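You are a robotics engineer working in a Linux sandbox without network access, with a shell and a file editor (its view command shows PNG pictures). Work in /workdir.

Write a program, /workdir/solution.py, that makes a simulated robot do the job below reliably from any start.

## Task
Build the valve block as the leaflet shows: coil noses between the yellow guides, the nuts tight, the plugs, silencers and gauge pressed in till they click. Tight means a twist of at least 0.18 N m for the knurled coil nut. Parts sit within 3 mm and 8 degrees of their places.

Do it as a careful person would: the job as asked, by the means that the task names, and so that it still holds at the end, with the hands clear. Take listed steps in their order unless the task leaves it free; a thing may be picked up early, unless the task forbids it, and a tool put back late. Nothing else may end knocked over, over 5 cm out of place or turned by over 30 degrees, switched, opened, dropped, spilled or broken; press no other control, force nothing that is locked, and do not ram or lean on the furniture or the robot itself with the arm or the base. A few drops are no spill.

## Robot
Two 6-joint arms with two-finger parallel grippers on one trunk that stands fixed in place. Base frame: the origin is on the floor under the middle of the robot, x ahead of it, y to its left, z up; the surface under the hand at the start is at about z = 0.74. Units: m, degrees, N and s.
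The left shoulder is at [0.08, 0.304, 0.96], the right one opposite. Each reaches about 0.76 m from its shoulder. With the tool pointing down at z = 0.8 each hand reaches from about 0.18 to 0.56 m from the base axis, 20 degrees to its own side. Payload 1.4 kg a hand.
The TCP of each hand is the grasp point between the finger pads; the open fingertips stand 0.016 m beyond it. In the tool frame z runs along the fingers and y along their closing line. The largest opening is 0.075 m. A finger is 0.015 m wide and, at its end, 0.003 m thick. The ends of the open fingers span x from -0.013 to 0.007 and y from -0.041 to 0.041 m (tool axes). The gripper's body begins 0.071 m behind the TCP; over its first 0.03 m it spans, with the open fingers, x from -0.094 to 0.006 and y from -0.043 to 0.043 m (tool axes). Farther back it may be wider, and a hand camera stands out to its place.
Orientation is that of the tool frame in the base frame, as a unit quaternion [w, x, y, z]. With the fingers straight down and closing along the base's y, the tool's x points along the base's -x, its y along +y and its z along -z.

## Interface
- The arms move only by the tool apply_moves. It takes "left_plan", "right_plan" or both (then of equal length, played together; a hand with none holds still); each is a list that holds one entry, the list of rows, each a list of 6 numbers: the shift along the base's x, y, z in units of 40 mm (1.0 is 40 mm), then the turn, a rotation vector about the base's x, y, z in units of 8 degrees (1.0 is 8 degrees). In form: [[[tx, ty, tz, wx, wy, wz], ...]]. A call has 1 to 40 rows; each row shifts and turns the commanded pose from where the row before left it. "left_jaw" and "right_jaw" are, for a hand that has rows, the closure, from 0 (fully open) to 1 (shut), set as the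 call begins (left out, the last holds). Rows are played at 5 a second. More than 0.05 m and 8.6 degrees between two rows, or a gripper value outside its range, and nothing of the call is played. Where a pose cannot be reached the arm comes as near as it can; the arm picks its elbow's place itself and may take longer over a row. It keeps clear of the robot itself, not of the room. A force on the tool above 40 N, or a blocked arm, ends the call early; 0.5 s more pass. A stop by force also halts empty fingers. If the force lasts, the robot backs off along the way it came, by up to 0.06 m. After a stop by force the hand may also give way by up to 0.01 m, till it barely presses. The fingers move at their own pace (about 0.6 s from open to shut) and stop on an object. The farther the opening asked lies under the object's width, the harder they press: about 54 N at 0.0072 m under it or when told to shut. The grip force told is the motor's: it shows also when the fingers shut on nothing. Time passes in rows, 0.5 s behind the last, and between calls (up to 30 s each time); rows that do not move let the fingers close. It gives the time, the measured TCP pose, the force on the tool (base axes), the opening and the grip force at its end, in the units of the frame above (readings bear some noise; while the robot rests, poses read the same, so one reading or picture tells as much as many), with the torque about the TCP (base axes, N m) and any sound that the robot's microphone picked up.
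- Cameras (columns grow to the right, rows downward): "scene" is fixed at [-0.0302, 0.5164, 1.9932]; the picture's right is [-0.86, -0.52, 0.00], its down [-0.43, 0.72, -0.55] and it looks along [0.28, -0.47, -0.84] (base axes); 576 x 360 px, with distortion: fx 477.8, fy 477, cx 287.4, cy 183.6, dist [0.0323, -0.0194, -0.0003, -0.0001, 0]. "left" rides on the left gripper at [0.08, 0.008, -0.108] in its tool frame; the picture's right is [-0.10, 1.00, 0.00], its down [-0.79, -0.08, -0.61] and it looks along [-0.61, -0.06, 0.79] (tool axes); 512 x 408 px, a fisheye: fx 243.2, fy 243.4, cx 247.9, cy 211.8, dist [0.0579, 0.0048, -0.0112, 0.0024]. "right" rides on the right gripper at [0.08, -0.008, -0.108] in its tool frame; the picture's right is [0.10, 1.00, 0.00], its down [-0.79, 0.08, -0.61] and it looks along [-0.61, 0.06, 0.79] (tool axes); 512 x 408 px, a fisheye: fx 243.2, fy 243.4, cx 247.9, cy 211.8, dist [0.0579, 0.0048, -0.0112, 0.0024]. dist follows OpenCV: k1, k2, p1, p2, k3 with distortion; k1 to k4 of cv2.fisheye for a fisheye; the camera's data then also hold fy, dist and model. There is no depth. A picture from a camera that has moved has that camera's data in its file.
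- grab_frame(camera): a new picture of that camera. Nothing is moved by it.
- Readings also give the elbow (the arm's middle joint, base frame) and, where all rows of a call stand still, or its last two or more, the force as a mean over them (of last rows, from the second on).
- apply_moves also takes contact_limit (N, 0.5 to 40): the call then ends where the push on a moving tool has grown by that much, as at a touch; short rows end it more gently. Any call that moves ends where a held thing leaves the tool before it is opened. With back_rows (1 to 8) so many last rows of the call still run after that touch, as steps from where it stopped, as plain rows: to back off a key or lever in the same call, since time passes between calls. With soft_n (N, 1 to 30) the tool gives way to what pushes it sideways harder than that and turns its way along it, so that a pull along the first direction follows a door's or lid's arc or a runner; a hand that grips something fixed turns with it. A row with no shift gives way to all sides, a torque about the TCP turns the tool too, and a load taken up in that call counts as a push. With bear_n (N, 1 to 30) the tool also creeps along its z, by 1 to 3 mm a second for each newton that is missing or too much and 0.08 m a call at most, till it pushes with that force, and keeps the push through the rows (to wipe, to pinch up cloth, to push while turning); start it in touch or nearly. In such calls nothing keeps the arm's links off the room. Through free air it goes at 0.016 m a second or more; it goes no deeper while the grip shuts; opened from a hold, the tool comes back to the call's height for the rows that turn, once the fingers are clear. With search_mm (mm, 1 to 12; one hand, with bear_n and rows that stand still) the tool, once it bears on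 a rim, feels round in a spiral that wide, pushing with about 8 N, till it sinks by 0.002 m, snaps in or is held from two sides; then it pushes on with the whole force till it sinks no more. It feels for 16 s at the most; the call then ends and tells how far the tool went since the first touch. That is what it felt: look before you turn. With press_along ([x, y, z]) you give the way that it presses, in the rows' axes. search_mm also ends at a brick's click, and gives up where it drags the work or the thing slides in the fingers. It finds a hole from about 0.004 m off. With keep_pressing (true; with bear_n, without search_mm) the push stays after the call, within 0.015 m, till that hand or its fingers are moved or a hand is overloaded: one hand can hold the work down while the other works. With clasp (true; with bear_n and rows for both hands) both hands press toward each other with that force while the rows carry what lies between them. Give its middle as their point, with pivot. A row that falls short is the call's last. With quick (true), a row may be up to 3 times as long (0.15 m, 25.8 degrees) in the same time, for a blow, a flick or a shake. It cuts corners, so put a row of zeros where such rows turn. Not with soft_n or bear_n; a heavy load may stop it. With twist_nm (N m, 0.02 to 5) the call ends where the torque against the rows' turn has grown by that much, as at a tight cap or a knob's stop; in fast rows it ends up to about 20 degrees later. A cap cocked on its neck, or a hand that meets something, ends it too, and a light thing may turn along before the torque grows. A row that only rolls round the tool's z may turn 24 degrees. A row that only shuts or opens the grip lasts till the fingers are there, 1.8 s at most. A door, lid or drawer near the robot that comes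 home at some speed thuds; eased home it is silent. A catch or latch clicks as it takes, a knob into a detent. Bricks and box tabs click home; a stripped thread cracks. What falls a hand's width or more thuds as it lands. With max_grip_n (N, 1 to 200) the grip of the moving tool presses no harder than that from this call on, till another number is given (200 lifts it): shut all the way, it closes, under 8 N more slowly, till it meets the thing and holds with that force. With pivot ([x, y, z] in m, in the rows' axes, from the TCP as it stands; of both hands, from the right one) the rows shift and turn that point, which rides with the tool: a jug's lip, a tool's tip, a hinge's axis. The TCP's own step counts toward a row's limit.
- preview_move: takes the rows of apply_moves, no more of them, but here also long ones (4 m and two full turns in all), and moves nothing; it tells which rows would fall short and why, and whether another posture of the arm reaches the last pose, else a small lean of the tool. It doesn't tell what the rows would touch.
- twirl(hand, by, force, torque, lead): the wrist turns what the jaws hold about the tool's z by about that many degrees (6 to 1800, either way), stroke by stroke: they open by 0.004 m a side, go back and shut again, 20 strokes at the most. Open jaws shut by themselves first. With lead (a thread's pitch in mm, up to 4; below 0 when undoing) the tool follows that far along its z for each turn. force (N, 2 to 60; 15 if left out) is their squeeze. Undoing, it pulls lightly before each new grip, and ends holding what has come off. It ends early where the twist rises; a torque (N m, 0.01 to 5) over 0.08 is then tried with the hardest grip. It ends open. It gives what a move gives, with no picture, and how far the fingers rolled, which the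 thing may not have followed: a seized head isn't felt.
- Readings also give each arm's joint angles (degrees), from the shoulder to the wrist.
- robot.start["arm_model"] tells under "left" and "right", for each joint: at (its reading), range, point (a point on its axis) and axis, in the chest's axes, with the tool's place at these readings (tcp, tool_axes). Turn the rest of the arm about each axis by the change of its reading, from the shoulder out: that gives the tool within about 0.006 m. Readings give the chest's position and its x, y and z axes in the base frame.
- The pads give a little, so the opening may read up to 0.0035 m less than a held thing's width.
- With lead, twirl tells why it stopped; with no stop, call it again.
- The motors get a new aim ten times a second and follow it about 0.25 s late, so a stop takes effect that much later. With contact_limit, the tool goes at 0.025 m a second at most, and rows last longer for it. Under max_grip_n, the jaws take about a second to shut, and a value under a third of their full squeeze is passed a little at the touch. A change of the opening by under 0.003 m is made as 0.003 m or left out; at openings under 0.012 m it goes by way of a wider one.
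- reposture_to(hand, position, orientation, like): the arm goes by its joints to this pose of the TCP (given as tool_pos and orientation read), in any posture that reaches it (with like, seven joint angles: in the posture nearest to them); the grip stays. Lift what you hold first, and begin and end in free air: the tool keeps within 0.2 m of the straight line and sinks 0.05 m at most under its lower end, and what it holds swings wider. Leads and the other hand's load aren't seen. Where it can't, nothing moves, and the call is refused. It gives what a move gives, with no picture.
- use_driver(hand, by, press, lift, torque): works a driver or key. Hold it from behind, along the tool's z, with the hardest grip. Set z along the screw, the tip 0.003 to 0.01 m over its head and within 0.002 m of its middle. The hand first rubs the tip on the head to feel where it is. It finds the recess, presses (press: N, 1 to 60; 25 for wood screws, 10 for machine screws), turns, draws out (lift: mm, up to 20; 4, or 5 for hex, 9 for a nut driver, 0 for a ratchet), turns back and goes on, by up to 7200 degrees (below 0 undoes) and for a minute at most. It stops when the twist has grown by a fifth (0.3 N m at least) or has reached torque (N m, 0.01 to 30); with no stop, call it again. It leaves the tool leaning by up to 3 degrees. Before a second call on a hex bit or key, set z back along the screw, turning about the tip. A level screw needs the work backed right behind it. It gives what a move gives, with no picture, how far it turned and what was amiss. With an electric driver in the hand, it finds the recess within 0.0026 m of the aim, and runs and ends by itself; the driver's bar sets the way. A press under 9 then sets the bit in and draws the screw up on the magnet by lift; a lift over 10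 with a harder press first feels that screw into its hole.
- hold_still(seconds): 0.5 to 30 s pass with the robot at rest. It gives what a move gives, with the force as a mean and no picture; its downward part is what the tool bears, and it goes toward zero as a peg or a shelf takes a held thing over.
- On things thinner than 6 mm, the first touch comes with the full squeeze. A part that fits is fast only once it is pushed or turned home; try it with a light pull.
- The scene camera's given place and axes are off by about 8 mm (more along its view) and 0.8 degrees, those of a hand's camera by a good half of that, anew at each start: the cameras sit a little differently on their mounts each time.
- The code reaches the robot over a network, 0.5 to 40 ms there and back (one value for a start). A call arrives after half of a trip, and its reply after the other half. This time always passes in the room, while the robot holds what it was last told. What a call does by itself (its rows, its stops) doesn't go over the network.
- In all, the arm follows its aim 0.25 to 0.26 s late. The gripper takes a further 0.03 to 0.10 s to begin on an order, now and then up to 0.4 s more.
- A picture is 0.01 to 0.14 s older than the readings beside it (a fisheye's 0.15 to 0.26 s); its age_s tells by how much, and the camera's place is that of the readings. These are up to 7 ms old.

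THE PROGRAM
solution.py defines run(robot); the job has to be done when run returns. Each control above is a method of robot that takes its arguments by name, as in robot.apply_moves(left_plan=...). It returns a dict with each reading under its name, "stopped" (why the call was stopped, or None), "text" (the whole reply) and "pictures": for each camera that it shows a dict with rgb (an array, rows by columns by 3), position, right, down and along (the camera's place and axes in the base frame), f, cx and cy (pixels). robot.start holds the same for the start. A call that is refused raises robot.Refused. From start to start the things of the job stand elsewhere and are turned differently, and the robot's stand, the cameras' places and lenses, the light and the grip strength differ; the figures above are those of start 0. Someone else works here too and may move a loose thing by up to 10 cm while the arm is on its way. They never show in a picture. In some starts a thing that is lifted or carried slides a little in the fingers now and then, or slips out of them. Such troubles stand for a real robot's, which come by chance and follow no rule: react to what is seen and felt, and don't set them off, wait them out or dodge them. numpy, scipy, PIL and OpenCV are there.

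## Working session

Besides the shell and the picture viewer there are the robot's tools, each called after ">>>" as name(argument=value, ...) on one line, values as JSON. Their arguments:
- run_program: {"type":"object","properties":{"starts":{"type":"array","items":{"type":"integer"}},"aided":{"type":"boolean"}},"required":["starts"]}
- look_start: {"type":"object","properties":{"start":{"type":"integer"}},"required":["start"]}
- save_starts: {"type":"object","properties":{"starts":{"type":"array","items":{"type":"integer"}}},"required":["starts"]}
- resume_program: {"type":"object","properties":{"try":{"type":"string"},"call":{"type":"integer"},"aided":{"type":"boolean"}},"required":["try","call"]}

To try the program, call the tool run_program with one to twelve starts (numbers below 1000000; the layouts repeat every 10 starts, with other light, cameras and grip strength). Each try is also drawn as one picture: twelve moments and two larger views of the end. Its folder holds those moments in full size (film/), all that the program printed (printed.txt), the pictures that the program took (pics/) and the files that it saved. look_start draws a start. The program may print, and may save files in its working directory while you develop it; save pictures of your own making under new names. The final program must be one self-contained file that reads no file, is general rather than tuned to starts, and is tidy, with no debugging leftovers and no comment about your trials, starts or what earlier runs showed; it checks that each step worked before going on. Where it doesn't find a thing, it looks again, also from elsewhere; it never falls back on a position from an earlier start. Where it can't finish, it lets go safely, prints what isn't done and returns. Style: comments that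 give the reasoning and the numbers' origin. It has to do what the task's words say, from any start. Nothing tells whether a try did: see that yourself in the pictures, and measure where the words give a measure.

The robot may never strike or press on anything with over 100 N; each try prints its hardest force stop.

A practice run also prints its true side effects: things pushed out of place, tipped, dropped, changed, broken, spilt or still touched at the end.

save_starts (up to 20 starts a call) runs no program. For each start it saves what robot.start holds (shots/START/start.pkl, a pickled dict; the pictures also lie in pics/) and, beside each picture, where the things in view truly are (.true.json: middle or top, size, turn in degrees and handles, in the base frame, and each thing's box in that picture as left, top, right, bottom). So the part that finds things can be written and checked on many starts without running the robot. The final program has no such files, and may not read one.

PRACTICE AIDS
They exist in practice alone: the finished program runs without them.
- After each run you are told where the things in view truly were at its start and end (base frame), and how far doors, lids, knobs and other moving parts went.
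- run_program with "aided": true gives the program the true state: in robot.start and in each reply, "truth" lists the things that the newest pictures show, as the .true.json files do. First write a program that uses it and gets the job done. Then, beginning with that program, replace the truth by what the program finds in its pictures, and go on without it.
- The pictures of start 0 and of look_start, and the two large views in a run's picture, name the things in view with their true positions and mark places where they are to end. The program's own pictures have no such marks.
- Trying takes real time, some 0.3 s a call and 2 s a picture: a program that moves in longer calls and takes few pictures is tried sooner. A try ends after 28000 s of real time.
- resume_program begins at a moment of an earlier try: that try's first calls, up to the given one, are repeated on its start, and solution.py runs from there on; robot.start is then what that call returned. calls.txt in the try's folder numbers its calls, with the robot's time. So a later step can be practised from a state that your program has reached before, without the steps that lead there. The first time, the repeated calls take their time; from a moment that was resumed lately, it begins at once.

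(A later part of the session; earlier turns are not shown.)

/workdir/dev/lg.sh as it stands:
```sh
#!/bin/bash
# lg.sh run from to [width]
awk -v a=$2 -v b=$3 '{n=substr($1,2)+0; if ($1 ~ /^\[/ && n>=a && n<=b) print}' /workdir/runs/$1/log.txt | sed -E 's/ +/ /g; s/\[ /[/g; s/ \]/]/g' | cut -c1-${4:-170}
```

>>> run_program(starts=[18,13,15,19], aided=true)

```text
start 18: the program ran to its end; ended at 113 s after 44 calls; force stops 0; side effects: none; picture: runs/010_start18/film.png
truly, at the start (base frame, m): valve manifold middle [0.404, -0.239, 0.791], turned -179.0 degrees; solenoid coil middle [0.447, 0.153, 0.765], turned -53.0 degrees; solenoid coil middle [0.483, 0.105, 0.765], turned -53.0 degrees; solenoid coil middle [0.521, 0.036, 0.765], turned 81.0 degrees; knurled coil nut middle [0.394, 0.113, 0.758], turned -53.0 degrees; knurled coil nut middle [0.432, 0.052, 0.759], turned 114.0 degrees; knurled coil nut middle [0.467, 0.018, 0.758], turned -53.0 degrees; indicator plug middle [0.367, -0.372, 0.764], turned -79.0 degrees; indicator plug middle [0.356, -0.417, 0.764], turned 15.0 degrees; indicator plug middle [0.389, -0.49, 0.764], turned -79.0 degrees; silencer middle [0.432, -0.36, 0.773], turned -79.0 degrees; silencer middle [0.443, -0.419, 0.773], turned -79.0 degrees; pressure gauge middle [0.454, -0.478, 0.771], turned -79.0 degrees; solenoid holder middle [0.459, 0.087, 0.749], turned -53.0 degrees; fittings holder middle [0.413, -0.425, 0.752], turned -79.0 degrees
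truly, at the end (base frame, m): valve manifold middle [0.404, -0.239, 0.791], turned -179.0 degrees; solenoid coil middle [0.447, 0.153, 0.765], turned -53.0 degrees; solenoid coil middle [0.483, 0.105, 0.765], turned -53.0 degrees; solenoid coil middle [0.521, 0.036, 0.765], turned 81.0 degrees; knurled coil nut middle [0.394, 0.113, 0.758], turned -53.0 degrees; knurled coil nut middle [0.432, 0.052, 0.759], turned 114.0 degrees; knurled coil nut middle [0.467, 0.018, 0.758], turned -53.0 degrees; indicator plug middle [0.421, -0.38, 0.751], turned -24.0 degrees; indicator plug middle [0.371, -0.34, 0.751], turned -144.0 degrees; indicator plug middle [0.456, -0.2, 0.798], turned 0.0 degrees; silencer middle [0.431, -0.283, 0.788], turned 7.0 degrees; silencer middle [0.545, -0.326, 0.748], turned -113.0 degrees; pressure gauge middle [0.551, -0.377, 0.774], turned -4.0 degrees; fittings holder middle [0.481, -0.39, 0.764], turned -15.0 degrees; leaflet middle [0.718, -0.133, 0.873], turned -87.0 degrees; solenoid holder middle [0.459, 0.087, 0.749], turned -53.0 degrees
solution.py", line 1610, in g
    r=f(s,*a,**k)
  File "solution.py", line 1505, in take
    raise Trouble(f"the {part.name} is not where it was")
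<run_path>.Trouble: the silencer is not where it was

start 13: the program ran to its end; ended at 98 s after 39 calls; force stops 1, the hardest at 40 N; side effects: vb block is still touched; picture: runs/010_start13/film.png
truly, at the start (base frame, m): valve manifold middle [0.548, 0.109, 0.791], turned 94.0 degrees; solenoid coil middle [0.649, 0.446, 0.765], turned -103.0 degrees; solenoid coil middle [0.636, 0.388, 0.765], turned -103.0 degrees; solenoid coil middle [0.622, 0.329, 0.765], turned -103.0 degrees; knurled coil nut middle [0.564, 0.447, 0.758], turned -176.0 degrees; knurled coil nut middle [0.571, 0.403, 0.758], turned -103.0 degrees; knurled coil nut middle [0.558, 0.344, 0.758], turned -103.0 degrees; indicator plug middle [0.443, -0.126, 0.764], turned -77.0 degrees; indicator plug middle [0.441, -0.204, 0.764], turned 158.0 degrees; indicator plug middle [0.469, -0.243, 0.764], turned -77.0 degrees; silencer middle [0.507, -0.112, 0.773], turned -77.0 degrees; silencer middle [0.521, -0.17, 0.773], turned -77.0 degrees; pressure gauge middle [0.534, -0.229, 0.771], turned -77.0 degrees; fittings holder middle [0.491, -0.177, 0.752], turned -77.0 degrees; solenoid holder middle [0.606, 0.395, 0.749], turned -103.0 degrees
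truly, at the end (base frame, m): valve manifold middle [0.548, 0.109, 0.791], turned 94.0 degrees; solenoid coil middle [0.649, 0.446, 0.765], turned -103.0 degrees; solenoid coil middle [0.636, 0.388, 0.765], turned -103.0 degrees; solenoid coil middle [0.622, 0.329, 0.765], turned -103.0 degrees; knurled coil nut middle [0.564, 0.447, 0.758], turned -176.0 degrees; knurled coil nut middle [0.571, 0.403, 0.758], turned -103.0 degrees; knurled coil nut middle [0.558, 0.344, 0.758], turned -103.0 degrees; indicator plug middle [0.443, -0.126, 0.764], turned -77.0 degrees; indicator plug middle [0.59, 0.054, 0.795], turned 94.0 degrees; indicator plug middle [0.469, -0.243, 0.764], turned -77.0 degrees; silencer middle [0.507, -0.112, 0.773], turned -77.0 degrees; silencer middle [0.521, -0.17, 0.773], turned -77.0 degrees; pressure gauge middle [0.534, -0.229, 0.771], turned -77.0 degrees; leaflet middle [0.8, -0.027, 0.873], turned -98.0 degrees; fittings holder middle [0.491, -0.177, 0.752], turned -77.0 degrees; solenoid holder middle [0.606, 0.395, 0.749], turned -103.0 degrees
(reply["stopped"])
<run_path>.Trouble: stopped in row 1 (right hand): the force on the tool passed its limit at 40 N (the readings are from after the stop); the commanded pose is now the measured one

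start 15: the program ran to its end; ended at 201 s after 88 calls; force stops 0; side effects: none; picture: runs/010_start15/film.png
truly, at the start (base frame, m): valve manifold middle [0.557, 0.02, 0.791], turned -144.0 degrees; solenoid coil middle [0.531, 0.372, 0.765], turned -64.0 degrees; solenoid coil middle [0.557, 0.318, 0.765], turned -64.0 degrees; solenoid coil middle [0.583, 0.264, 0.765], turned -64.0 degrees; knurled coil nut middle [0.471, 0.344, 0.758], turned -64.0 degrees; knurled coil nut middle [0.497, 0.29, 0.758], turned -64.0 degrees; knurled coil nut middle [0.499, 0.243, 0.758], turned 47.0 degrees; indicator plug middle [0.443, -0.22, 0.764], turned -100.0 degrees; indicator plug middle [0.423, -0.259, 0.764], turned 97.0 degrees; indicator plug middle [0.421, -0.338, 0.764], turned -100.0 degrees; silencer middle [0.508, -0.232, 0.773], turned -100.0 degrees; silencer middle [0.497, -0.291, 0.773], turned -100.0 degrees; pressure gauge middle [0.486, -0.35, 0.771], turned -100.0 degrees; fittings holder middle [0.467, -0.285, 0.752], turned -100.0 degrees; solenoid holder middle [0.53, 0.305, 0.749], turned -64.0 degrees
truly, at the end (base frame, m): valve manifold middle [0.557, 0.02, 0.791], turned -144.0 degrees; solenoid coil middle [0.531, 0.372, 0.765], turned -64.0 degrees; solenoid coil middle [0.557, 0.318, 0.765], turned -64.0 degrees; solenoid coil middle [0.583, 0.264, 0.765], turned -64.0 degrees; knurled coil nut middle [0.471, 0.344, 0.758], turned -64.0 degrees; knurled coil nut middle [0.497, 0.29, 0.758], turned -64.0 degrees; knurled coil nut middle [0.499, 0.243, 0.758], turned 47.0 degrees; indicator plug middle [0.443, -0.22, 0.764], turned -100.0 degrees; indicator plug middle [0.578, 0.083, 0.798], turned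 38.0 degrees; indicator plug middle [0.421, -0.338, 0.764], turned -100.0 degrees; silencer middle [0.464, -0.052, 0.797], turned -45.0 degrees; silencer middle [0.497, -0.291, 0.773], turned -100.0 degrees; pressure gauge middle [0.291, -0.007, 0.761], turned -85.0 degrees; fittings holder middle [0.467, -0.285, 0.752], turned -100.0 degrees; solenoid holder middle [0.53, 0.305, 0.749], turned -64.0 degrees
e "solution.py", line 1610, in g
    r=f(s,*a,**k)
  File "solution.py", line 1505, in take
    raise Trouble(f"the {part.name} is not where it was")
<run_path>.Trouble: the gauge is not where it was

start 19: the program ran to its end; ended at 105 s after 44 calls; force stops 0; side effects: none; picture: runs/010_start19/film.png
truly, at the start (base frame, m): valve manifold middle [0.5, -0.156, 0.791], turned 158.0 degrees; solenoid coil middle [0.572, 0.2, 0.765], turned -102.0 degrees; solenoid coil middle [0.559, 0.142, 0.765], turned -102.0 degrees; solenoid coil middle [0.546, 0.083, 0.765], turned -102.0 degrees; knurled coil nut middle [0.507, 0.214, 0.758], turned -102.0 degrees; knurled coil nut middle [0.494, 0.156, 0.758], turned -102.0 degrees; knurled coil nut middle [0.49, 0.112, 0.758], turned 72.0 degrees; indicator plug middle [0.574, -0.334, 0.764], turned -89.0 degrees; indicator plug middle [0.574, -0.394, 0.764], turned -89.0 degrees; indicator plug middle [0.575, -0.454, 0.764], turned -89.0 degrees; silencer middle [0.64, -0.333, 0.773], turned -89.0 degrees; silencer middle [0.64, -0.393, 0.773], turned -89.0 degrees; pressure gauge middle [0.641, -0.453, 0.771], turned -89.0 degrees; solenoid holder middle [0.529, 0.148, 0.749], turned -102.0 degrees; fittings holder middle [0.61, -0.393, 0.752], turned -89.0 degrees
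truly, at the end (base frame, m): valve manifold middle [0.5, -0.156, 0.791], turned 158.0 degrees; solenoid coil middle [0.572, 0.2, 0.765], turned -102.0 degrees; solenoid coil middle [0.559, 0.142, 0.765], turned -102.0 degrees; solenoid coil middle [0.546, 0.083, 0.765], turned -102.0 degrees; knurled coil nut middle [0.507, 0.214, 0.758], turned -102.0 degrees; knurled coil nut middle [0.494, 0.156, 0.758], turned -102.0 degrees; knurled coil nut middle [0.49, 0.112, 0.758], turned 72.0 degrees; indicator plug middle [0.574, -0.334, 0.764], turned -89.0 degrees; indicator plug middle [0.508, -0.278, 0.751], turned 73.0 degrees; indicator plug middle [0.575, -0.454, 0.764], turned -89.0 degrees; silencer middle [0.639, -0.333, 0.773], turned -90.0 degrees; silencer middle [0.64, -0.393, 0.773], turned -89.0 degrees; pressure gauge middle [0.641, -0.453, 0.771], turned -89.0 degrees; fittings holder middle [0.61, -0.393, 0.752], turned -89.0 degrees; leaflet middle [0.81, -0.105, 0.873], turned -95.0 degrees; insulating tape middle [0.88, -0.61, 0.749], turned -90.0 degrees
  File "solution.py", line 895, in play
    raise Trouble(reply["stopped"])
<run_path>.Trouble: stopped in row 5 (right hand): the held thing left the tool; the commanded pose is now the measured one
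```

```bash
cd /workdir; grep -h WALL runs/010_*/log.txt; dev/lg.sh 010_start18 18 44 200 | grep -v 'play r 2 '; echo;  dev/lg.sh 010_start13 19 44 200 | grep -v 'play r 2 '
```

```text
[39 98] WALL 160 {'reposture_to': array([2.  , 1.54]), 'apply_moves': array([ 25. , 106.8]), 'grab_frame': array([12.  , 24.43])} cpu 21.812152148
[88 201] WALL 337 {'reposture_to': array([4. , 3.4]), 'apply_moves': array([ 57. , 241.2]), 'grab_frame': array([27.  , 50.53])} cpu 35.514190445
[44 113] WALL 197 {'reposture_to': array([3.  , 3.08]), 'apply_moves': array([ 25.  , 121.19]), 'grab_frame': array([16. , 29.9])} cpu 36.317882464
[44 105] WALL 180 {'reposture_to': array([3.  , 2.22]), 'apply_moves': array([ 27.  , 124.92]), 'grab_frame': array([14.  , 25.81])} cpu 20.598565695
[18 52] look [] tool [416.39 -394.45 873.42] local [-0.11 -0.11 -0.31 0.06 -0.02 -0.07] 
[18 52] look_at 230 45
[19 59] play r 9 tool [397.6 -411.99 870.79] F [1.3 -0.3 0.8] lag [0.12 -0.53 0.44 -0.27 0.22 0.11] w 75.1
[20 59] look ['pl', 'pl', 'pl', 'si', 'ga'] tool [398.06 -411.24 871.13] local [0.43 -0.41 0.03 0.05 0.08 0.04] 
[20 59] look_at 230 -45
[21 67] play r 14 tool [406.43 -415.14 871.78] F [-1.9 0.5 -0.4] lag [-0.31 -0.01 0.03 0.13 -0.01 -0.01] w 75.1
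[22 67] look ['pl', 'pl', 'pl', 'si', 'ga'] tool [405.33 -415.57 870.99] local [-0.34 0.41 -0.46 0.03 -0.13 -0.01] 
[22 67] stock ['ma', 'le', 'so', 'fi', 'co', 'co', 'co', 'nu', 'nu', 'nu', 'pl', 'pl', 'pl', 'si', 'ga']
[22 67] fetch plug [480. -214. 781.]
[22 67] take right plug w15.4 tilt5 [403.28 -510.89 740.22]
[23 72] play r 8 tool [402. -509.49 813.95] F [-2.9 2. 0.6] lag [-0.06 0.01 -0.23 0.03 0.02 0.29] w 26.3
[24 72] look ['pl', 'pl', 'si'] tool [402. -509.49 813.95] local [-0.36 0.5 -0.68 -0.01 -0.14 -0.01] 
[25 74] play r 7 tool [403.47 -508.25 788.87] F [0.5 -0.6 0.1] lag [-0.04 0.63 -0.21 0.12 0. 0.2] w 26.3
[26 74] look ['pl', 'pl'] tool [403.47 -508.25 788.87] local [-0.41 0.52 -0.67 -0.01 -0.14 -0.01] 
[27 77] play r 6 tool [402.81 -508.61 770.94] F [-0.6 -0.2 1.] lag [-0. 0.21 -0.06 -0.07 0.02 -0.06] w 26.3
[28 78] play r 1 tool [402.51 -508.61 770.8] F [-0.9 0.9 0.] lag [0. 0.11 -0.22 0.24 0.01 0.26] w 15.8
[29 80] play r 8 tool [397.28 -506.09 784.72] F [-0.1 -0.2 -5.2] lag [-0.01 -1.26 -1.12 1.28 0.42 0.1] w 15.7
[30 80] look ['pl'] tool [397.28 -506.09 784.72] local [-0.41 0.49 -0.69 -0.01 -0.14 -0.] grip [2.2 0.07 24.88 -179.61 0.05 8.48]
[30 80] insert right [480. -214. 781.]
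[30 80] carry_to right [480. -214. 781.] 19
[31 86] play r 26 foot [-0.09 1.55 20.99] lean [0.21 -0.3] yaw -0.3 F [0.4 -0.4 -0.1] lag [0.07 0.37 -0.13 -0.11 0.35 -0.19] w 15.3
[32 86] look [] foot [-0.09 2.66 19.59] lean [0.2 -0.71] yaw -0.3 local [-0.23 0.49 -0.85 -0.16 -0.02 -0.03] grip [2.2 0.07 24.88 -179.61 0.05 8.48]
[33 89] play r 6 foot [-0.7 2.02 13.99] lean [0.31 -0.72] yaw -0.2 F [0.6 -0.3 0.8] lag [-0.05 0.46 0.22 -0.53 0.8 -0.2] w 15.3
[34 89] look [] foot [-0.89 2.38 13.75] lean [0.38 -0.87] yaw -0.3 local [-0.12 0.74 -0.97 -0.25 0.04 -0.06] grip [2.2 0.07 24.88 -179.61 0.05 8.48]
[37 100] TEXT apply_moves the right tool went since the first touch: [0.0038, -0.0012, -0.0052] | stopped in row 3 (right hand): it sank and bears again, or is held from two sides; the commanded pose 
[38 100] look [] foot [-3.22 0.14 2.86] lean [-0.8 0.08] yaw 0.2 local [-0.26 0.14 -1.08 -0.18 0.04 0.02] grip [2.2 0.07 24.88 -179.61 0.05 8.48]
[38 100] HEIGHT 2.862869454467045
[38 100] let_go right home
[39 102] play r 1 foot [-3.23 0.04 2.56] lean [-0.8 0.08] yaw 0.2 F [-0.1 0.3 -0.1] lag [-0.01 -0.03 -0.02 0.05 0. -0.01] w 27.2
[39 102] withdraw right
[40 104] play r 7 tool [481.98 -214.26 834.59] F [-0.2 -1.4 -1.1] lag [0.01 -0.87 -0.71 1.03 -0.16 0.11] w 27.2
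[42 104] look ['nu', 'nu'] tool [481.88 -214.55 834.23] local [0.14 0.65 -0.56 -0.21 0.11 -0.03] 
[42 104] FINAL plug [-2.89 -0.13 2.34 0. -0.63 -0.62] 0.44
[42 104] fetch silencer [303.7 -255.1 771.8]
[42 104] take right silencer w15.6 tilt10 [453.13 -368.82 749.89]
[43 113] play r 15 tool [451.19 -369.02 831.93] F [-0.8 0.5 0.5] lag [0.02 0.3 -0.45 0.27 0.29 -0.05] w 27.2
[44 113] look ['ga'] tool [451.27 -367.15 831.92] local [0.12 -1.02 -0.03 -0.03 0.03 0.07] 
[44 113] Traceback (most recent call last):
[44 113] WALL 197 {'reposture_to': array([3. , 3.08]), 'apply_moves': array([25. , 121.19]), 'grab_frame': array([16. , 29.9])} cpu 36.317882464

[19 60] play l 19 tool [219.27 518.91 990.49] F [0.7 1.2 0.5] lag [0.44 -0.21 0.34 -0.23 -0.02 0.18] w 75.1
[20 64] play r 16 tool [464.33 -217.87 825.33] F [0.3 -0.7 1.1] lag [0.03 0.42 -0.05 0.34 0.24 -0.52] w 31.7
[21 64] look ['pl', 'pl', 'pl', 'si', 'si', 'ga'] tool [464.29 -216.46 824.42] local [0.49 -0.54 -0.4 -0.06 0.2 -0.04] 
[22 66] play r 8 tool [463.89 -214.61 797.56] F [-0.7 0.2 0.3] lag [0.01 0.53 0.19 -0.6 0.01 -0.04] w 31.7
[23 66] look ['pl', 'pl', 'pl', 'si', 'si', 'ga'] tool [463.3 -214.09 797.14] local [0.45 -0.82 -0.57 -0.08 0.24 -0.] 
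[24 69] play r 6 tool [463.8 -214.89 781.3] F [0.1 -1.3 1.] lag [0.01 0.4 0.14 -0.34 -0.13 0.06] w 31.7
[26 71] play r 1 tool [462.38 -216.17 778.25] F [-1.7 -0.1 0.2] lag [0.13 -0.02 0.11 -0.42 -0.12 -0.06] w 21.2
[27 73] play r 8 tool [459.46 -216.15 800.21] F [-0.1 0.1 -0.9] lag [-0.17 -0.36 -0.48 0.42 0.22 -0.12] w 21.2
[28 73] look ['pl'] tool [458.64 -215.83 799.63] local [0.48 -1.13 -0.93 -0.05 0.24 0.04] grip [15.76 -0.5 21.3 -103.86 -103.56 37.96]
[28 73] insert right [583.49 60.48 781.]
[28 73] carry_to right [583.49 60.48 781.] 19
[29 80] play r 28 foot [-0.09 0.81 14.54] lean [0.1 -0.54] yaw 0.0 F [4.8 3.6 -0.2] lag [0.03 -0.79 0.79 -0.53 -0.22 -0.08] w 21.2
[30 80] look ['pl'] foot [0.03 0.65 10.93] lean [0.14 -0.54] yaw -0.0 local [0.07 -1.3 1.12 0.15 0.17 -0.12] grip [17.96 -0.39 24.17 -103.8 -103.58 37.9]
[31 81] play r 3 foot [0.64 -0.63 9.58] lean [-0.1 -0.03] yaw -0.1 F [3.1 2.7 0.4] lag [0.01 -0.39 0.67 -0.28 -0.05 -0.1] w 21.2
[32 81] look [] foot [0.64 -0.63 9.58] lean [-0.1 -0.03] yaw -0.1 local [0.08 -1.31 1.12 0.15 0.17 -0.12] grip [17.96 -0.39 24.17 -103.8 -103.58 37.9]
[37 97] TEXT apply_moves the right tool went since the first touch: [0.0003, 0.0016, -0.0068] | heard: snap
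[38 97] look [] foot [-0.24 -0.07 -2.53] lean [1.68 1.66] yaw -0.6 local [-0.13 1.15 2.78 -0.25 0.02 0.21] grip [17.96 -0.39 24.17 -103.8 -103.58 37.9]
[38 97] HEIGHT -2.5254618977146492
[38 97] let_go right home
[39 98] TEXT apply_moves stops so far: 1, the hardest at 40 N | stopped in row 1 (right hand): the force on the tool passed its limit at 40 N (the readings are from after the stop); the commanded pose
[39 98] Traceback (most recent call last):
[39 98] WALL 160 {'reposture_to': array([2. , 1.54]), 'apply_moves': array([25. , 106.8]), 'grab_frame': array([12. , 24.43])} cpu 21.812152148
```

```bash
cd /workdir && dev/lg.sh 010_start15 19 88 200 | grep -v 'play . 2 '; echo;  dev/lg.sh 010_start19 25 44 200 | grep -v 'play r 2 '
```

```text
[19 55] play r 9 tool [452.41 -270.89 862.16] F [1.9 -0.3 0.7] lag [0.08 -0.41 0.07 -0.07 0.36 -0.23] w 74.9
[20 55] look ['pl', 'pl', 'pl', 'si', 'si'] tool [452.04 -271.27 862.07] local [-0.57 0.39 -0.53 0.01 -0.03 -0.13] 
[20 55] stock ['ma', 'le', 'so', 'fi', 'co', 'co', 'co', 'nu', 'nu', 'nu', 'pl', 'pl', 'pl', 'si', 'si', 'ga']
[20 55] fetch plug [575.59 91.83 781.]
[20 55] take right plug w15.4 tilt40 [415.82 -252.82 749.95]
[21 59] play r 11 tool [415.28 -257.08 820.43] F [1.5 -0.5 -0.7] lag [-0.15 -0.58 0.35 -0.19 0.15 -0.39] w 26.1
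[22 59] look ['pl', 'pl', 'pl', 'si', 'si', 'ga'] tool [412.63 -255.48 821.46] local [0.64 -0.55 -0.15 0.15 0.05 0.03] 
[23 62] play r 7 tool [416.05 -254.28 796.09] F [-0.4 -0.1 2.7] lag [-0.17 0.03 0.44 -0.25 -0.23 -0.29] w 26.1
[24 62] look ['pl', 'pl', 'pl', 'si', 'si', 'ga'] tool [416.24 -254.44 796.56] local [0.59 -0.14 0.18 0.08 0.05 -0.06] 
[25 64] play r 6 tool [416.87 -253.61 781.31] F [-0.8 -0.4 1.6] lag [-0.15 0.25 0.35 -0.31 -0.24 -0.44] w 26.1
[27 66] play r 1 tool [415.98 -253.19 779.1] F [4.4 -2.2 0.1] lag [-0.15 0.09 -0.16 0.23 -0.13 -0.11] w 15.2
[28 68] play r 8 tool [414.02 -253.41 801.21] F [0.7 -0.4 -0.4] lag [0.04 -0.48 -0.27 0.35 0.04 -0.33] w 15.2
[29 68] look ['pl'] tool [414.66 -253.08 800.78] local [0.88 -0.14 -0.28 0.14 0.01 -0.08] grip [14.75 0.29 24.79 -0.17 -138.87 0.68]
[29 68] insert right [575.59 91.83 781.]
[29 68] carry_to right [575.59 91.83 781.] 19
[30 75] play r 29 foot [-1.71 -0.23 20.02] lean [0.29 -0.04] yaw 0.2 F [1.3 0.3 0.7] lag [-0.01 -0.2 0.48 0.02 -0.08 0.15] w 15.2
[31 75] look ['pl'] foot [0.09 1.01 17.24] lean [0.04 -0.01] yaw 0.1 local [-0.96 0.43 -0.54 0.02 -0.22 -0.15] grip [14.75 0.29 24.79 -0.17 -138.87 0.68]
[32 77] play r 5 foot [-0.72 0.4 13.42] lean [0.04 -0.02] yaw 0.1 F [-1.7 0.2 0.3] lag [0.05 -0.08 0.91 -0.79 -0.11 0.15] w 15.2
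[33 77] look ['pl'] foot [-0.88 0.65 13.65] lean [0.02 -0.16] yaw 0.1 local [-0.89 0.4 -0.45 -0.04 -0.24 -0.11] grip [14.75 0.29 24.79 -0.17 -138.87 0.68]
[39 100] TEXT apply_moves the right tool went since the first touch: [-0.0002, 0.0001, -0.0002]
[40 100] look ['pl'] foot [-0.25 -0.17 3.55] lean [1.17 -0.73] yaw -0.2 local [-0.79 0.73 0.6 -0.16 -0.28 -0.09] grip [19.79 0.35 24.17 -0.33 -138.85 0.83]
[40 100] HEIGHT 3.5544507678450827
[40 100] let_go right home
[41 102] play r 1 foot [-2.71 0.5 -12.71] lean [1.67 -0.72] yaw -0.4 F [-3.3 -2. 2.7] lag [0.04 -1.42 -1.18 3.11 0.1 -0.12] w 27.3
[41 102] withdraw right
[42 104] play r 7 tool [578.26 93.36 800.52] F [-1.3 -1.8 0.] lag [0.02 -2.36 -3.38 6.27 -0.03 -0.07] w 27.3
[44 105] look ['co', 'nu', 'nu'] tool [579.35 95.53 799.86] local [-0.61 0.34 -0.27 -0.06 -0.15 -0.03] 
[44 105] FINAL plug [-2.77 0.33 -12.63 2.56 -1.03 178.58] 0.3508771929824561
[44 105] fetch silencer [457.12 -45.04 771.8]
[44 105] take right silencer w15.6 tilt5 [499.26 -225.11 750.06]
[45 110] play r 20 tool [499.42 -225.35 835.35] F [-0.2 -0.2 0.7] lag [-0.04 0.31 0.2 -0.36 0.19 -0.03] w 27.3
[46 110] look ['pl', 'pl', 'si', 'si', 'ga'] tool [499.48 -225.4 834.48] local [-0.4 -0.19 -0.59 0.02 -0.15 -0.07] 
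[47 113] play r 8 tool [499.81 -228.7 806.66] F [-1.7 -0.3 0.8] lag [-0.14 0.5 -0.08 -0.14 0.27 -0.31] w 27.3
[48 113] look ['pl', 'pl', 'si', 'si', 'ga'] tool [499.62 -228.37 806.58] local [-0.19 -0.43 -0.56 0.01 -0.08 -0.04] 
[49 115] play r 6 tool [500.83 -228.01 790.39] F [0.8 0.1 0.8] lag [-0.15 0.52 -0.16 0.19 0.22 -0.24] w 27.3
[55 121] play r 1 tool [499.41 -230.49 785.97] F [-1.8 0.2 0.4] lag [0.02 -0.06 0.12 -0.06 -0. 0.02] w 14.4
[56 123] play r 8 tool [496.39 -230.71 807.4] F [0.6 -0.2 -0.9] lag [-0.05 -0.17 -0.8 0.47 -0. -0.02] w 14.4
[57 123] look ['si'] tool [496.39 -230.69 807.06] local [-0.19 -0.44 -0.9 -0.02 -0.12 -0.03] grip [1.36 -0.12 35.94 113.42 -135.12 -4.88]
[57 123] insert right [457.12 -45.04 771.8]
[57 123] carry_to right [457.12 -45.04 771.8] 26.4
[58 127] play r 14 foot [-1.58 0.49 30.84] lean [0.54 -0.01] yaw -160.2 F [0.8 0.1 1.1] lag [0.06 0.5 0.11 -0.07 -0.01 -0.13] w 14.4
[59 127] look ['si'] foot [-0.96 0.71 32.01] lean [0.55 0.24] yaw -160.4 local [0.2 -0.41 0.02 0.01 0.12 -0.16] grip [1.36 -0.12 35.94 113.42 -135.12 -4.88]
[60 129] play r 7 foot [-0.19 -0.15 20.87] lean [0.26 0.07] yaw -160.1 F [-0.4 0.3 0.9] lag [0.02 0.49 -0.07 -0.15 -0.08 -0.1] w 14.4
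[61 129] look ['si'] foot [-0.1 -0.53 21.03] lean [0.34 0.16] yaw -160.0 local [0.44 -0.55 0.11 -0.05 0.16 -0.09] grip [1.36 -0.12 35.94 113.42 -135.12 -4.88]
[64 151] TEXT apply_moves the right tool went since the first touch: [-0.0003, 0.0003, -0.0001]
[65 151] look ['si'] foot [-0.68 0.28 2.45] lean [0.18 -1.12] yaw -160.6 local [1.86 -0.77 1.02 0.01 0.17 -0.03] grip [1.36 -0.12 35.94 113.42 -135.12 -4.88]
[65 151] HEIGHT 2.453664214804917
[65 151] let_go right home
[66 152] play r 1 foot [0.44 -0.12 -16.94] lean [-0.32 -1.14] yaw -160.5 F [-1.8 0.8 3.5] lag [-0.05 -1.93 -1.03 2.45 0.03 0.07] w 26.1
[66 152] withdraw right
[67 154] play r 7 tool [457.32 -45.63 795.73] F [-0.8 -0.4 0.3] lag [-0.03 -2.51 -2.48 4.62 0.08 0.64] w 26.5
[69 155] look ['pl'] tool [458.67 -45.76 794.18] local [1.08 -0.33 -0.11 0. 0.15 0.01] 
[69 155] FINAL silencer [0.29 0.8 -22.36 0.94 0.51 -160.47] 0.3448275862068966
[69 155] fetch gauge [659.53 78.54 770.]
[69 155] take right gauge w39.4 tilt-20 [477.84 -342.24 750.03]
[70 161] play r 14 tool [475.87 -339.1 831.02] F [-2.6 -0.9 -0.6] lag [-0.13 0.03 -0.7 0.27 -0.16 0.05] w 50.3
[71 161] look ['pl', 'si', 'ga'] tool [475.85 -339.24 830.51] local [0.44 -0.94 -0.95 0.1 0.05 0.05] 
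[72 163] play r 7 tool [474.72 -343.99 808.36] F [-0.2 0.6 1.6] lag [-0.19 0.04 0.61 -0.94 0.21 -0.14] w 50.3
[73 163] look ['pl', 'si', 'ga'] tool [474.66 -344.12 807.98] local [0.4 -0.98 -1.22 0.1 0.03 0.05] 
[74 165] play r 6 tool [475.81 -343.43 792.27] F [7.3 1.8 -1.2] lag [-0.42 0.36 0.08 -0.23 0.21 -0.02] w 50.3
[76 167] play r 1 tool [474.35 -346.15 788.63] F [-0.7 0.2 0.4] lag [-0.12 -0.2 0.29 -0.36 0.01 0.] w 39.0
[77 169] play r 8 tool [472.62 -345.92 807.17] F [-0.4 0.5 -2.2] lag [-0.05 -0.94 -0.19 0.44 -0.01 0.01] w 39.0
[78 169] look ['ga'] tool [472.62 -346.01 806.97] local [0.38 -0.95 -1.49 0.11 0.01 0.06] grip [-11.69 -0.34 36.53 -105.65 126.09 -17.14]
[78 169] set_down right [280. 0. 740.]
[78 169] carry_to right [280. 0. 740.] 20
[79 175] play r 26 tool [281.3 1.91 800.07] F [0.1 0.3 -0.1] lag [0.08 0.06 0.44 -0.22 -0.03 0.21] w 39.0
[80 175] look ['ga'] tool [283.87 1.71 801.4] local [0.04 1.12 0.4 -0.06 0.1 -0.26] grip [-11.69 -0.34 36.53 -105.65 126.09 -17.14]
[81 178] play r 10 tool [282.98 2.51 781.27] F [0.8 0.8 3.9] lag [0.18 0.83 0.63 -0.8 0.22 -0.03] w 39.0
[81 178] let_go right loose
[82 179] play r 1 tool [283.06 1.32 781.48] F [-1. -0.8 -0.2] lag [0.06 -0.02 -0.03 -0.2 0.07 0.11] w 51.1
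[82 179] withdraw right
[83 181] play r 7 tool [282.21 -0.28 812.07] F [-0.1 -0.3 -0.8] lag [0.05 -0.31 -0.6 0.59 -0.09 0.04] w 51.1
[83 181] take left gauge w39.4 tilt45 [283.46 0.74 743.13]
[83 181] park right
[84 190] play r 38 tool [261.05 -481.02 989.1] F [0.8 -0.2 0.2] lag [0.06 -0.48 0.27 -0.21 0.06 0.61] w 51.1
[85 196] play l 30 tool [285.58 4.25 826.46] F [-1. 0.9 0.9] lag [0.07 0.38 -0.27 0.21 -0.21 0.62] w 49.9
[86 196] look ['ga'] tool [286.88 3.04 825.22] local [-0.61 -2.18 -1.34 0.09 -0.13 -0.04] 
[87 201] play l 10 tool [293.28 -3.19 795.1] F [-0.4 1.2 -0.1] lag [0.1 0.21 0.07 -0.02 0.1 0.37] w 49.9
[88 201] look [] tool [293.4 -3.53 795.11] local [-0.58 -2.23 -0.94 0.04 -0.14 -0.06] 
[88 201] Traceback (most recent call last):
[88 201] WALL 337 {'reposture_to': array([4. , 3.4]), 'apply_moves': array([57. , 241.2]), 'grab_frame': array([27. , 50.53])} cpu 35.514190445

[25 62] play r 1 tool [564.83 -390.32 779.68] F [0.6 0.2 -1.1] lag [-0.01 0.05 -0.22 0.28 -0.03 0.1] w 21.4
[26 64] play r 8 tool [563.54 -389.91 799.85] F [-9.1 2.4 -0.9] lag [-0.03 -0.54 -0.27 0.35 0.11 -0.12] w 21.4
[27 64] look ['pl'] tool [563.73 -390.33 798.47] local [-0.67 -0.11 -1.53 0.03 -0.01 0.01] grip [6.32 -0.02 29.05 -118.99 -119.47 15.03]
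[27 64] insert right [568.44 -138.88 781.]
[27 64] carry_to right [568.44 -138.88 781.] 19
[28 69] play r 19 foot [1.22 1.42 15.7] lean [-0.52 -0.46] yaw -0.4 F [6.2 2.2 1.5] lag [0.03 -0.8 0.85 -0.68 0.08 -0.33] w 21.4
[29 69] look ['pl'] foot [-1.18 1.02 18.47] lean [0.08 -0.24] yaw -0.5 local [0. 0.81 0.42 -0.39 0.15 -0.02] grip [6.32 -0.02 29.05 -118.99 -119.47 15.03]
[30 70] play r 5 foot [-0.56 1.26 10.67] lean [-0.08 -0.11] yaw -0.3 F [3.2 0.7 1.2] lag [0.13 -0.14 0.44 -0.39 0.06 -0.13] w 21.4
[31 70] look ['pl'] foot [1.89 3.42 8.26] lean [-0.55 -0.49] yaw -0.3 local [-0.97 0.27 -0.33 -0.15 -0.04 -0.13] grip [6.32 -0.02 29.05 -118.99 -119.47 15.03]
[36 93] TEXT apply_moves the right tool went since the first touch: [-0.0002, -0.0001, -0.0009]
[37 93] look ['pl'] foot [-0.73 -1.08 6.65] lean [-1.22 0.73] yaw -0.1 local [0.63 -1.25 1.32 -0.06 0.22 0.02] grip [6.32 -0.02 29.05 -118.99 -119.47 15.03]
[37 93] HEIGHT 6.6462059150426285
[37 93] let_go right home
[38 95] play r 1 foot [1.13 -3.31 10.86] lean [-1.57 1.25] yaw -0.1 F [5.2 1.9 -0.2] lag [-0.08 0.06 0.82 -0.78 -0.59 -0.24] w 33.1
[38 95] withdraw right
[39 97] play r 7 tool [568.96 -142.47 813.13] F [-5.8 -1.8 -1.3] lag [0.23 -1.19 -7.17 7.91 0.85 0.87] w 33.1
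[41 98] look [] tool [570.69 -143.16 811.29] local [-0.62 0.03 -0.32 -0.1 0.09 -0.05] 
[41 98] FINAL plug [1.84 -3.03 9.93 -1.22 -1.31 0.05] 0.08823529411764706
[41 98] fetch silencer [390.67 -104.72 771.8]
[41 98] take right silencer w15.6 tilt25 [633.62 -331.73 750.04]
[42 103] play r 12 tool [632.69 -329.89 831.75] F [8. 0. 1.1] lag [-0.09 -0.61 1.26 -0.84 -0.15 0.14] w 26.9
[43 103] look ['pl', 'pl', 'si', 'si', 'ga'] tool [632.4 -328.13 832.49] local [-0.65 -0.87 0.56 0.13 0.08 0.06] 
[44 105] TEXT apply_moves stopped in row 5 (right hand): the held thing left the tool; the commanded pose is now the measured one
[44 105] Traceback (most recent call last):
[44 105] WALL 180 {'reposture_to': array([3. , 2.22]), 'apply_moves': array([27. , 124.92]), 'grab_frame': array([14. , 25.81])} cpu 20.598565695
```

```bash
cd /workdir; ls; ls src dev runs | head -100; wc -l src/*.py
```

```text
dev
pics
runs
shots
solution.py
src
start0
dev:
MP.pkl
P10.pkl
PP.pkl
a1.py
ba0.py
base0.py
base1.py
build.py
e1.pkl
ed.py
fing0.py
fing1.py
fing2.py
fits.pkl
hand.pkl
ids.txt
kin0.py
lay.py
lg.sh
lib.py
log.py
m.png
models.py
mont.py
mounts.pkl
sv.py
t1.py
t10.py
t11.py
t12.py
t13.py
t14.py
t15.py
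t16.py
t17.py
t18.py
t19.py
t2.py
t3.py
t4.py
t5.py
t6.py
t7.py
t8.py
t9.py
x1.py
x2.py
x3.py
x4.py
x5.py
xa.py
z.png
z.py
z2.png

runs:
002_start1
003_start0
004_start0
004_start10
004_start20
004_start30
005_start0
005_start10
005_start12
005_start2
006_start10
006_start11
006_start12
006_start13
006_start14
006_start15
006_start16
006_start17
006_start18
006_start19
007_start10
007_start12
008_start10
008_start18
009_start12
009_start16
010_start13
010_start15
010_start18
010_start19

src:
10_geom.py
20_vision.py
25_search.py
30_things.py
40_kinematics.py
45_hand.py
50_arm.py
60_world.py
70_plan.py
80_job.py
   99 src/10_geom.py
  356 src/20_vision.py
   86 src/25_search.py
   68 src/30_things.py
  122 src/40_kinematics.py
   75 src/45_hand.py
  136 src/50_arm.py
  265 src/60_world.py
  182 src/70_plan.py
  183 src/80_job.py
 1572 total
```

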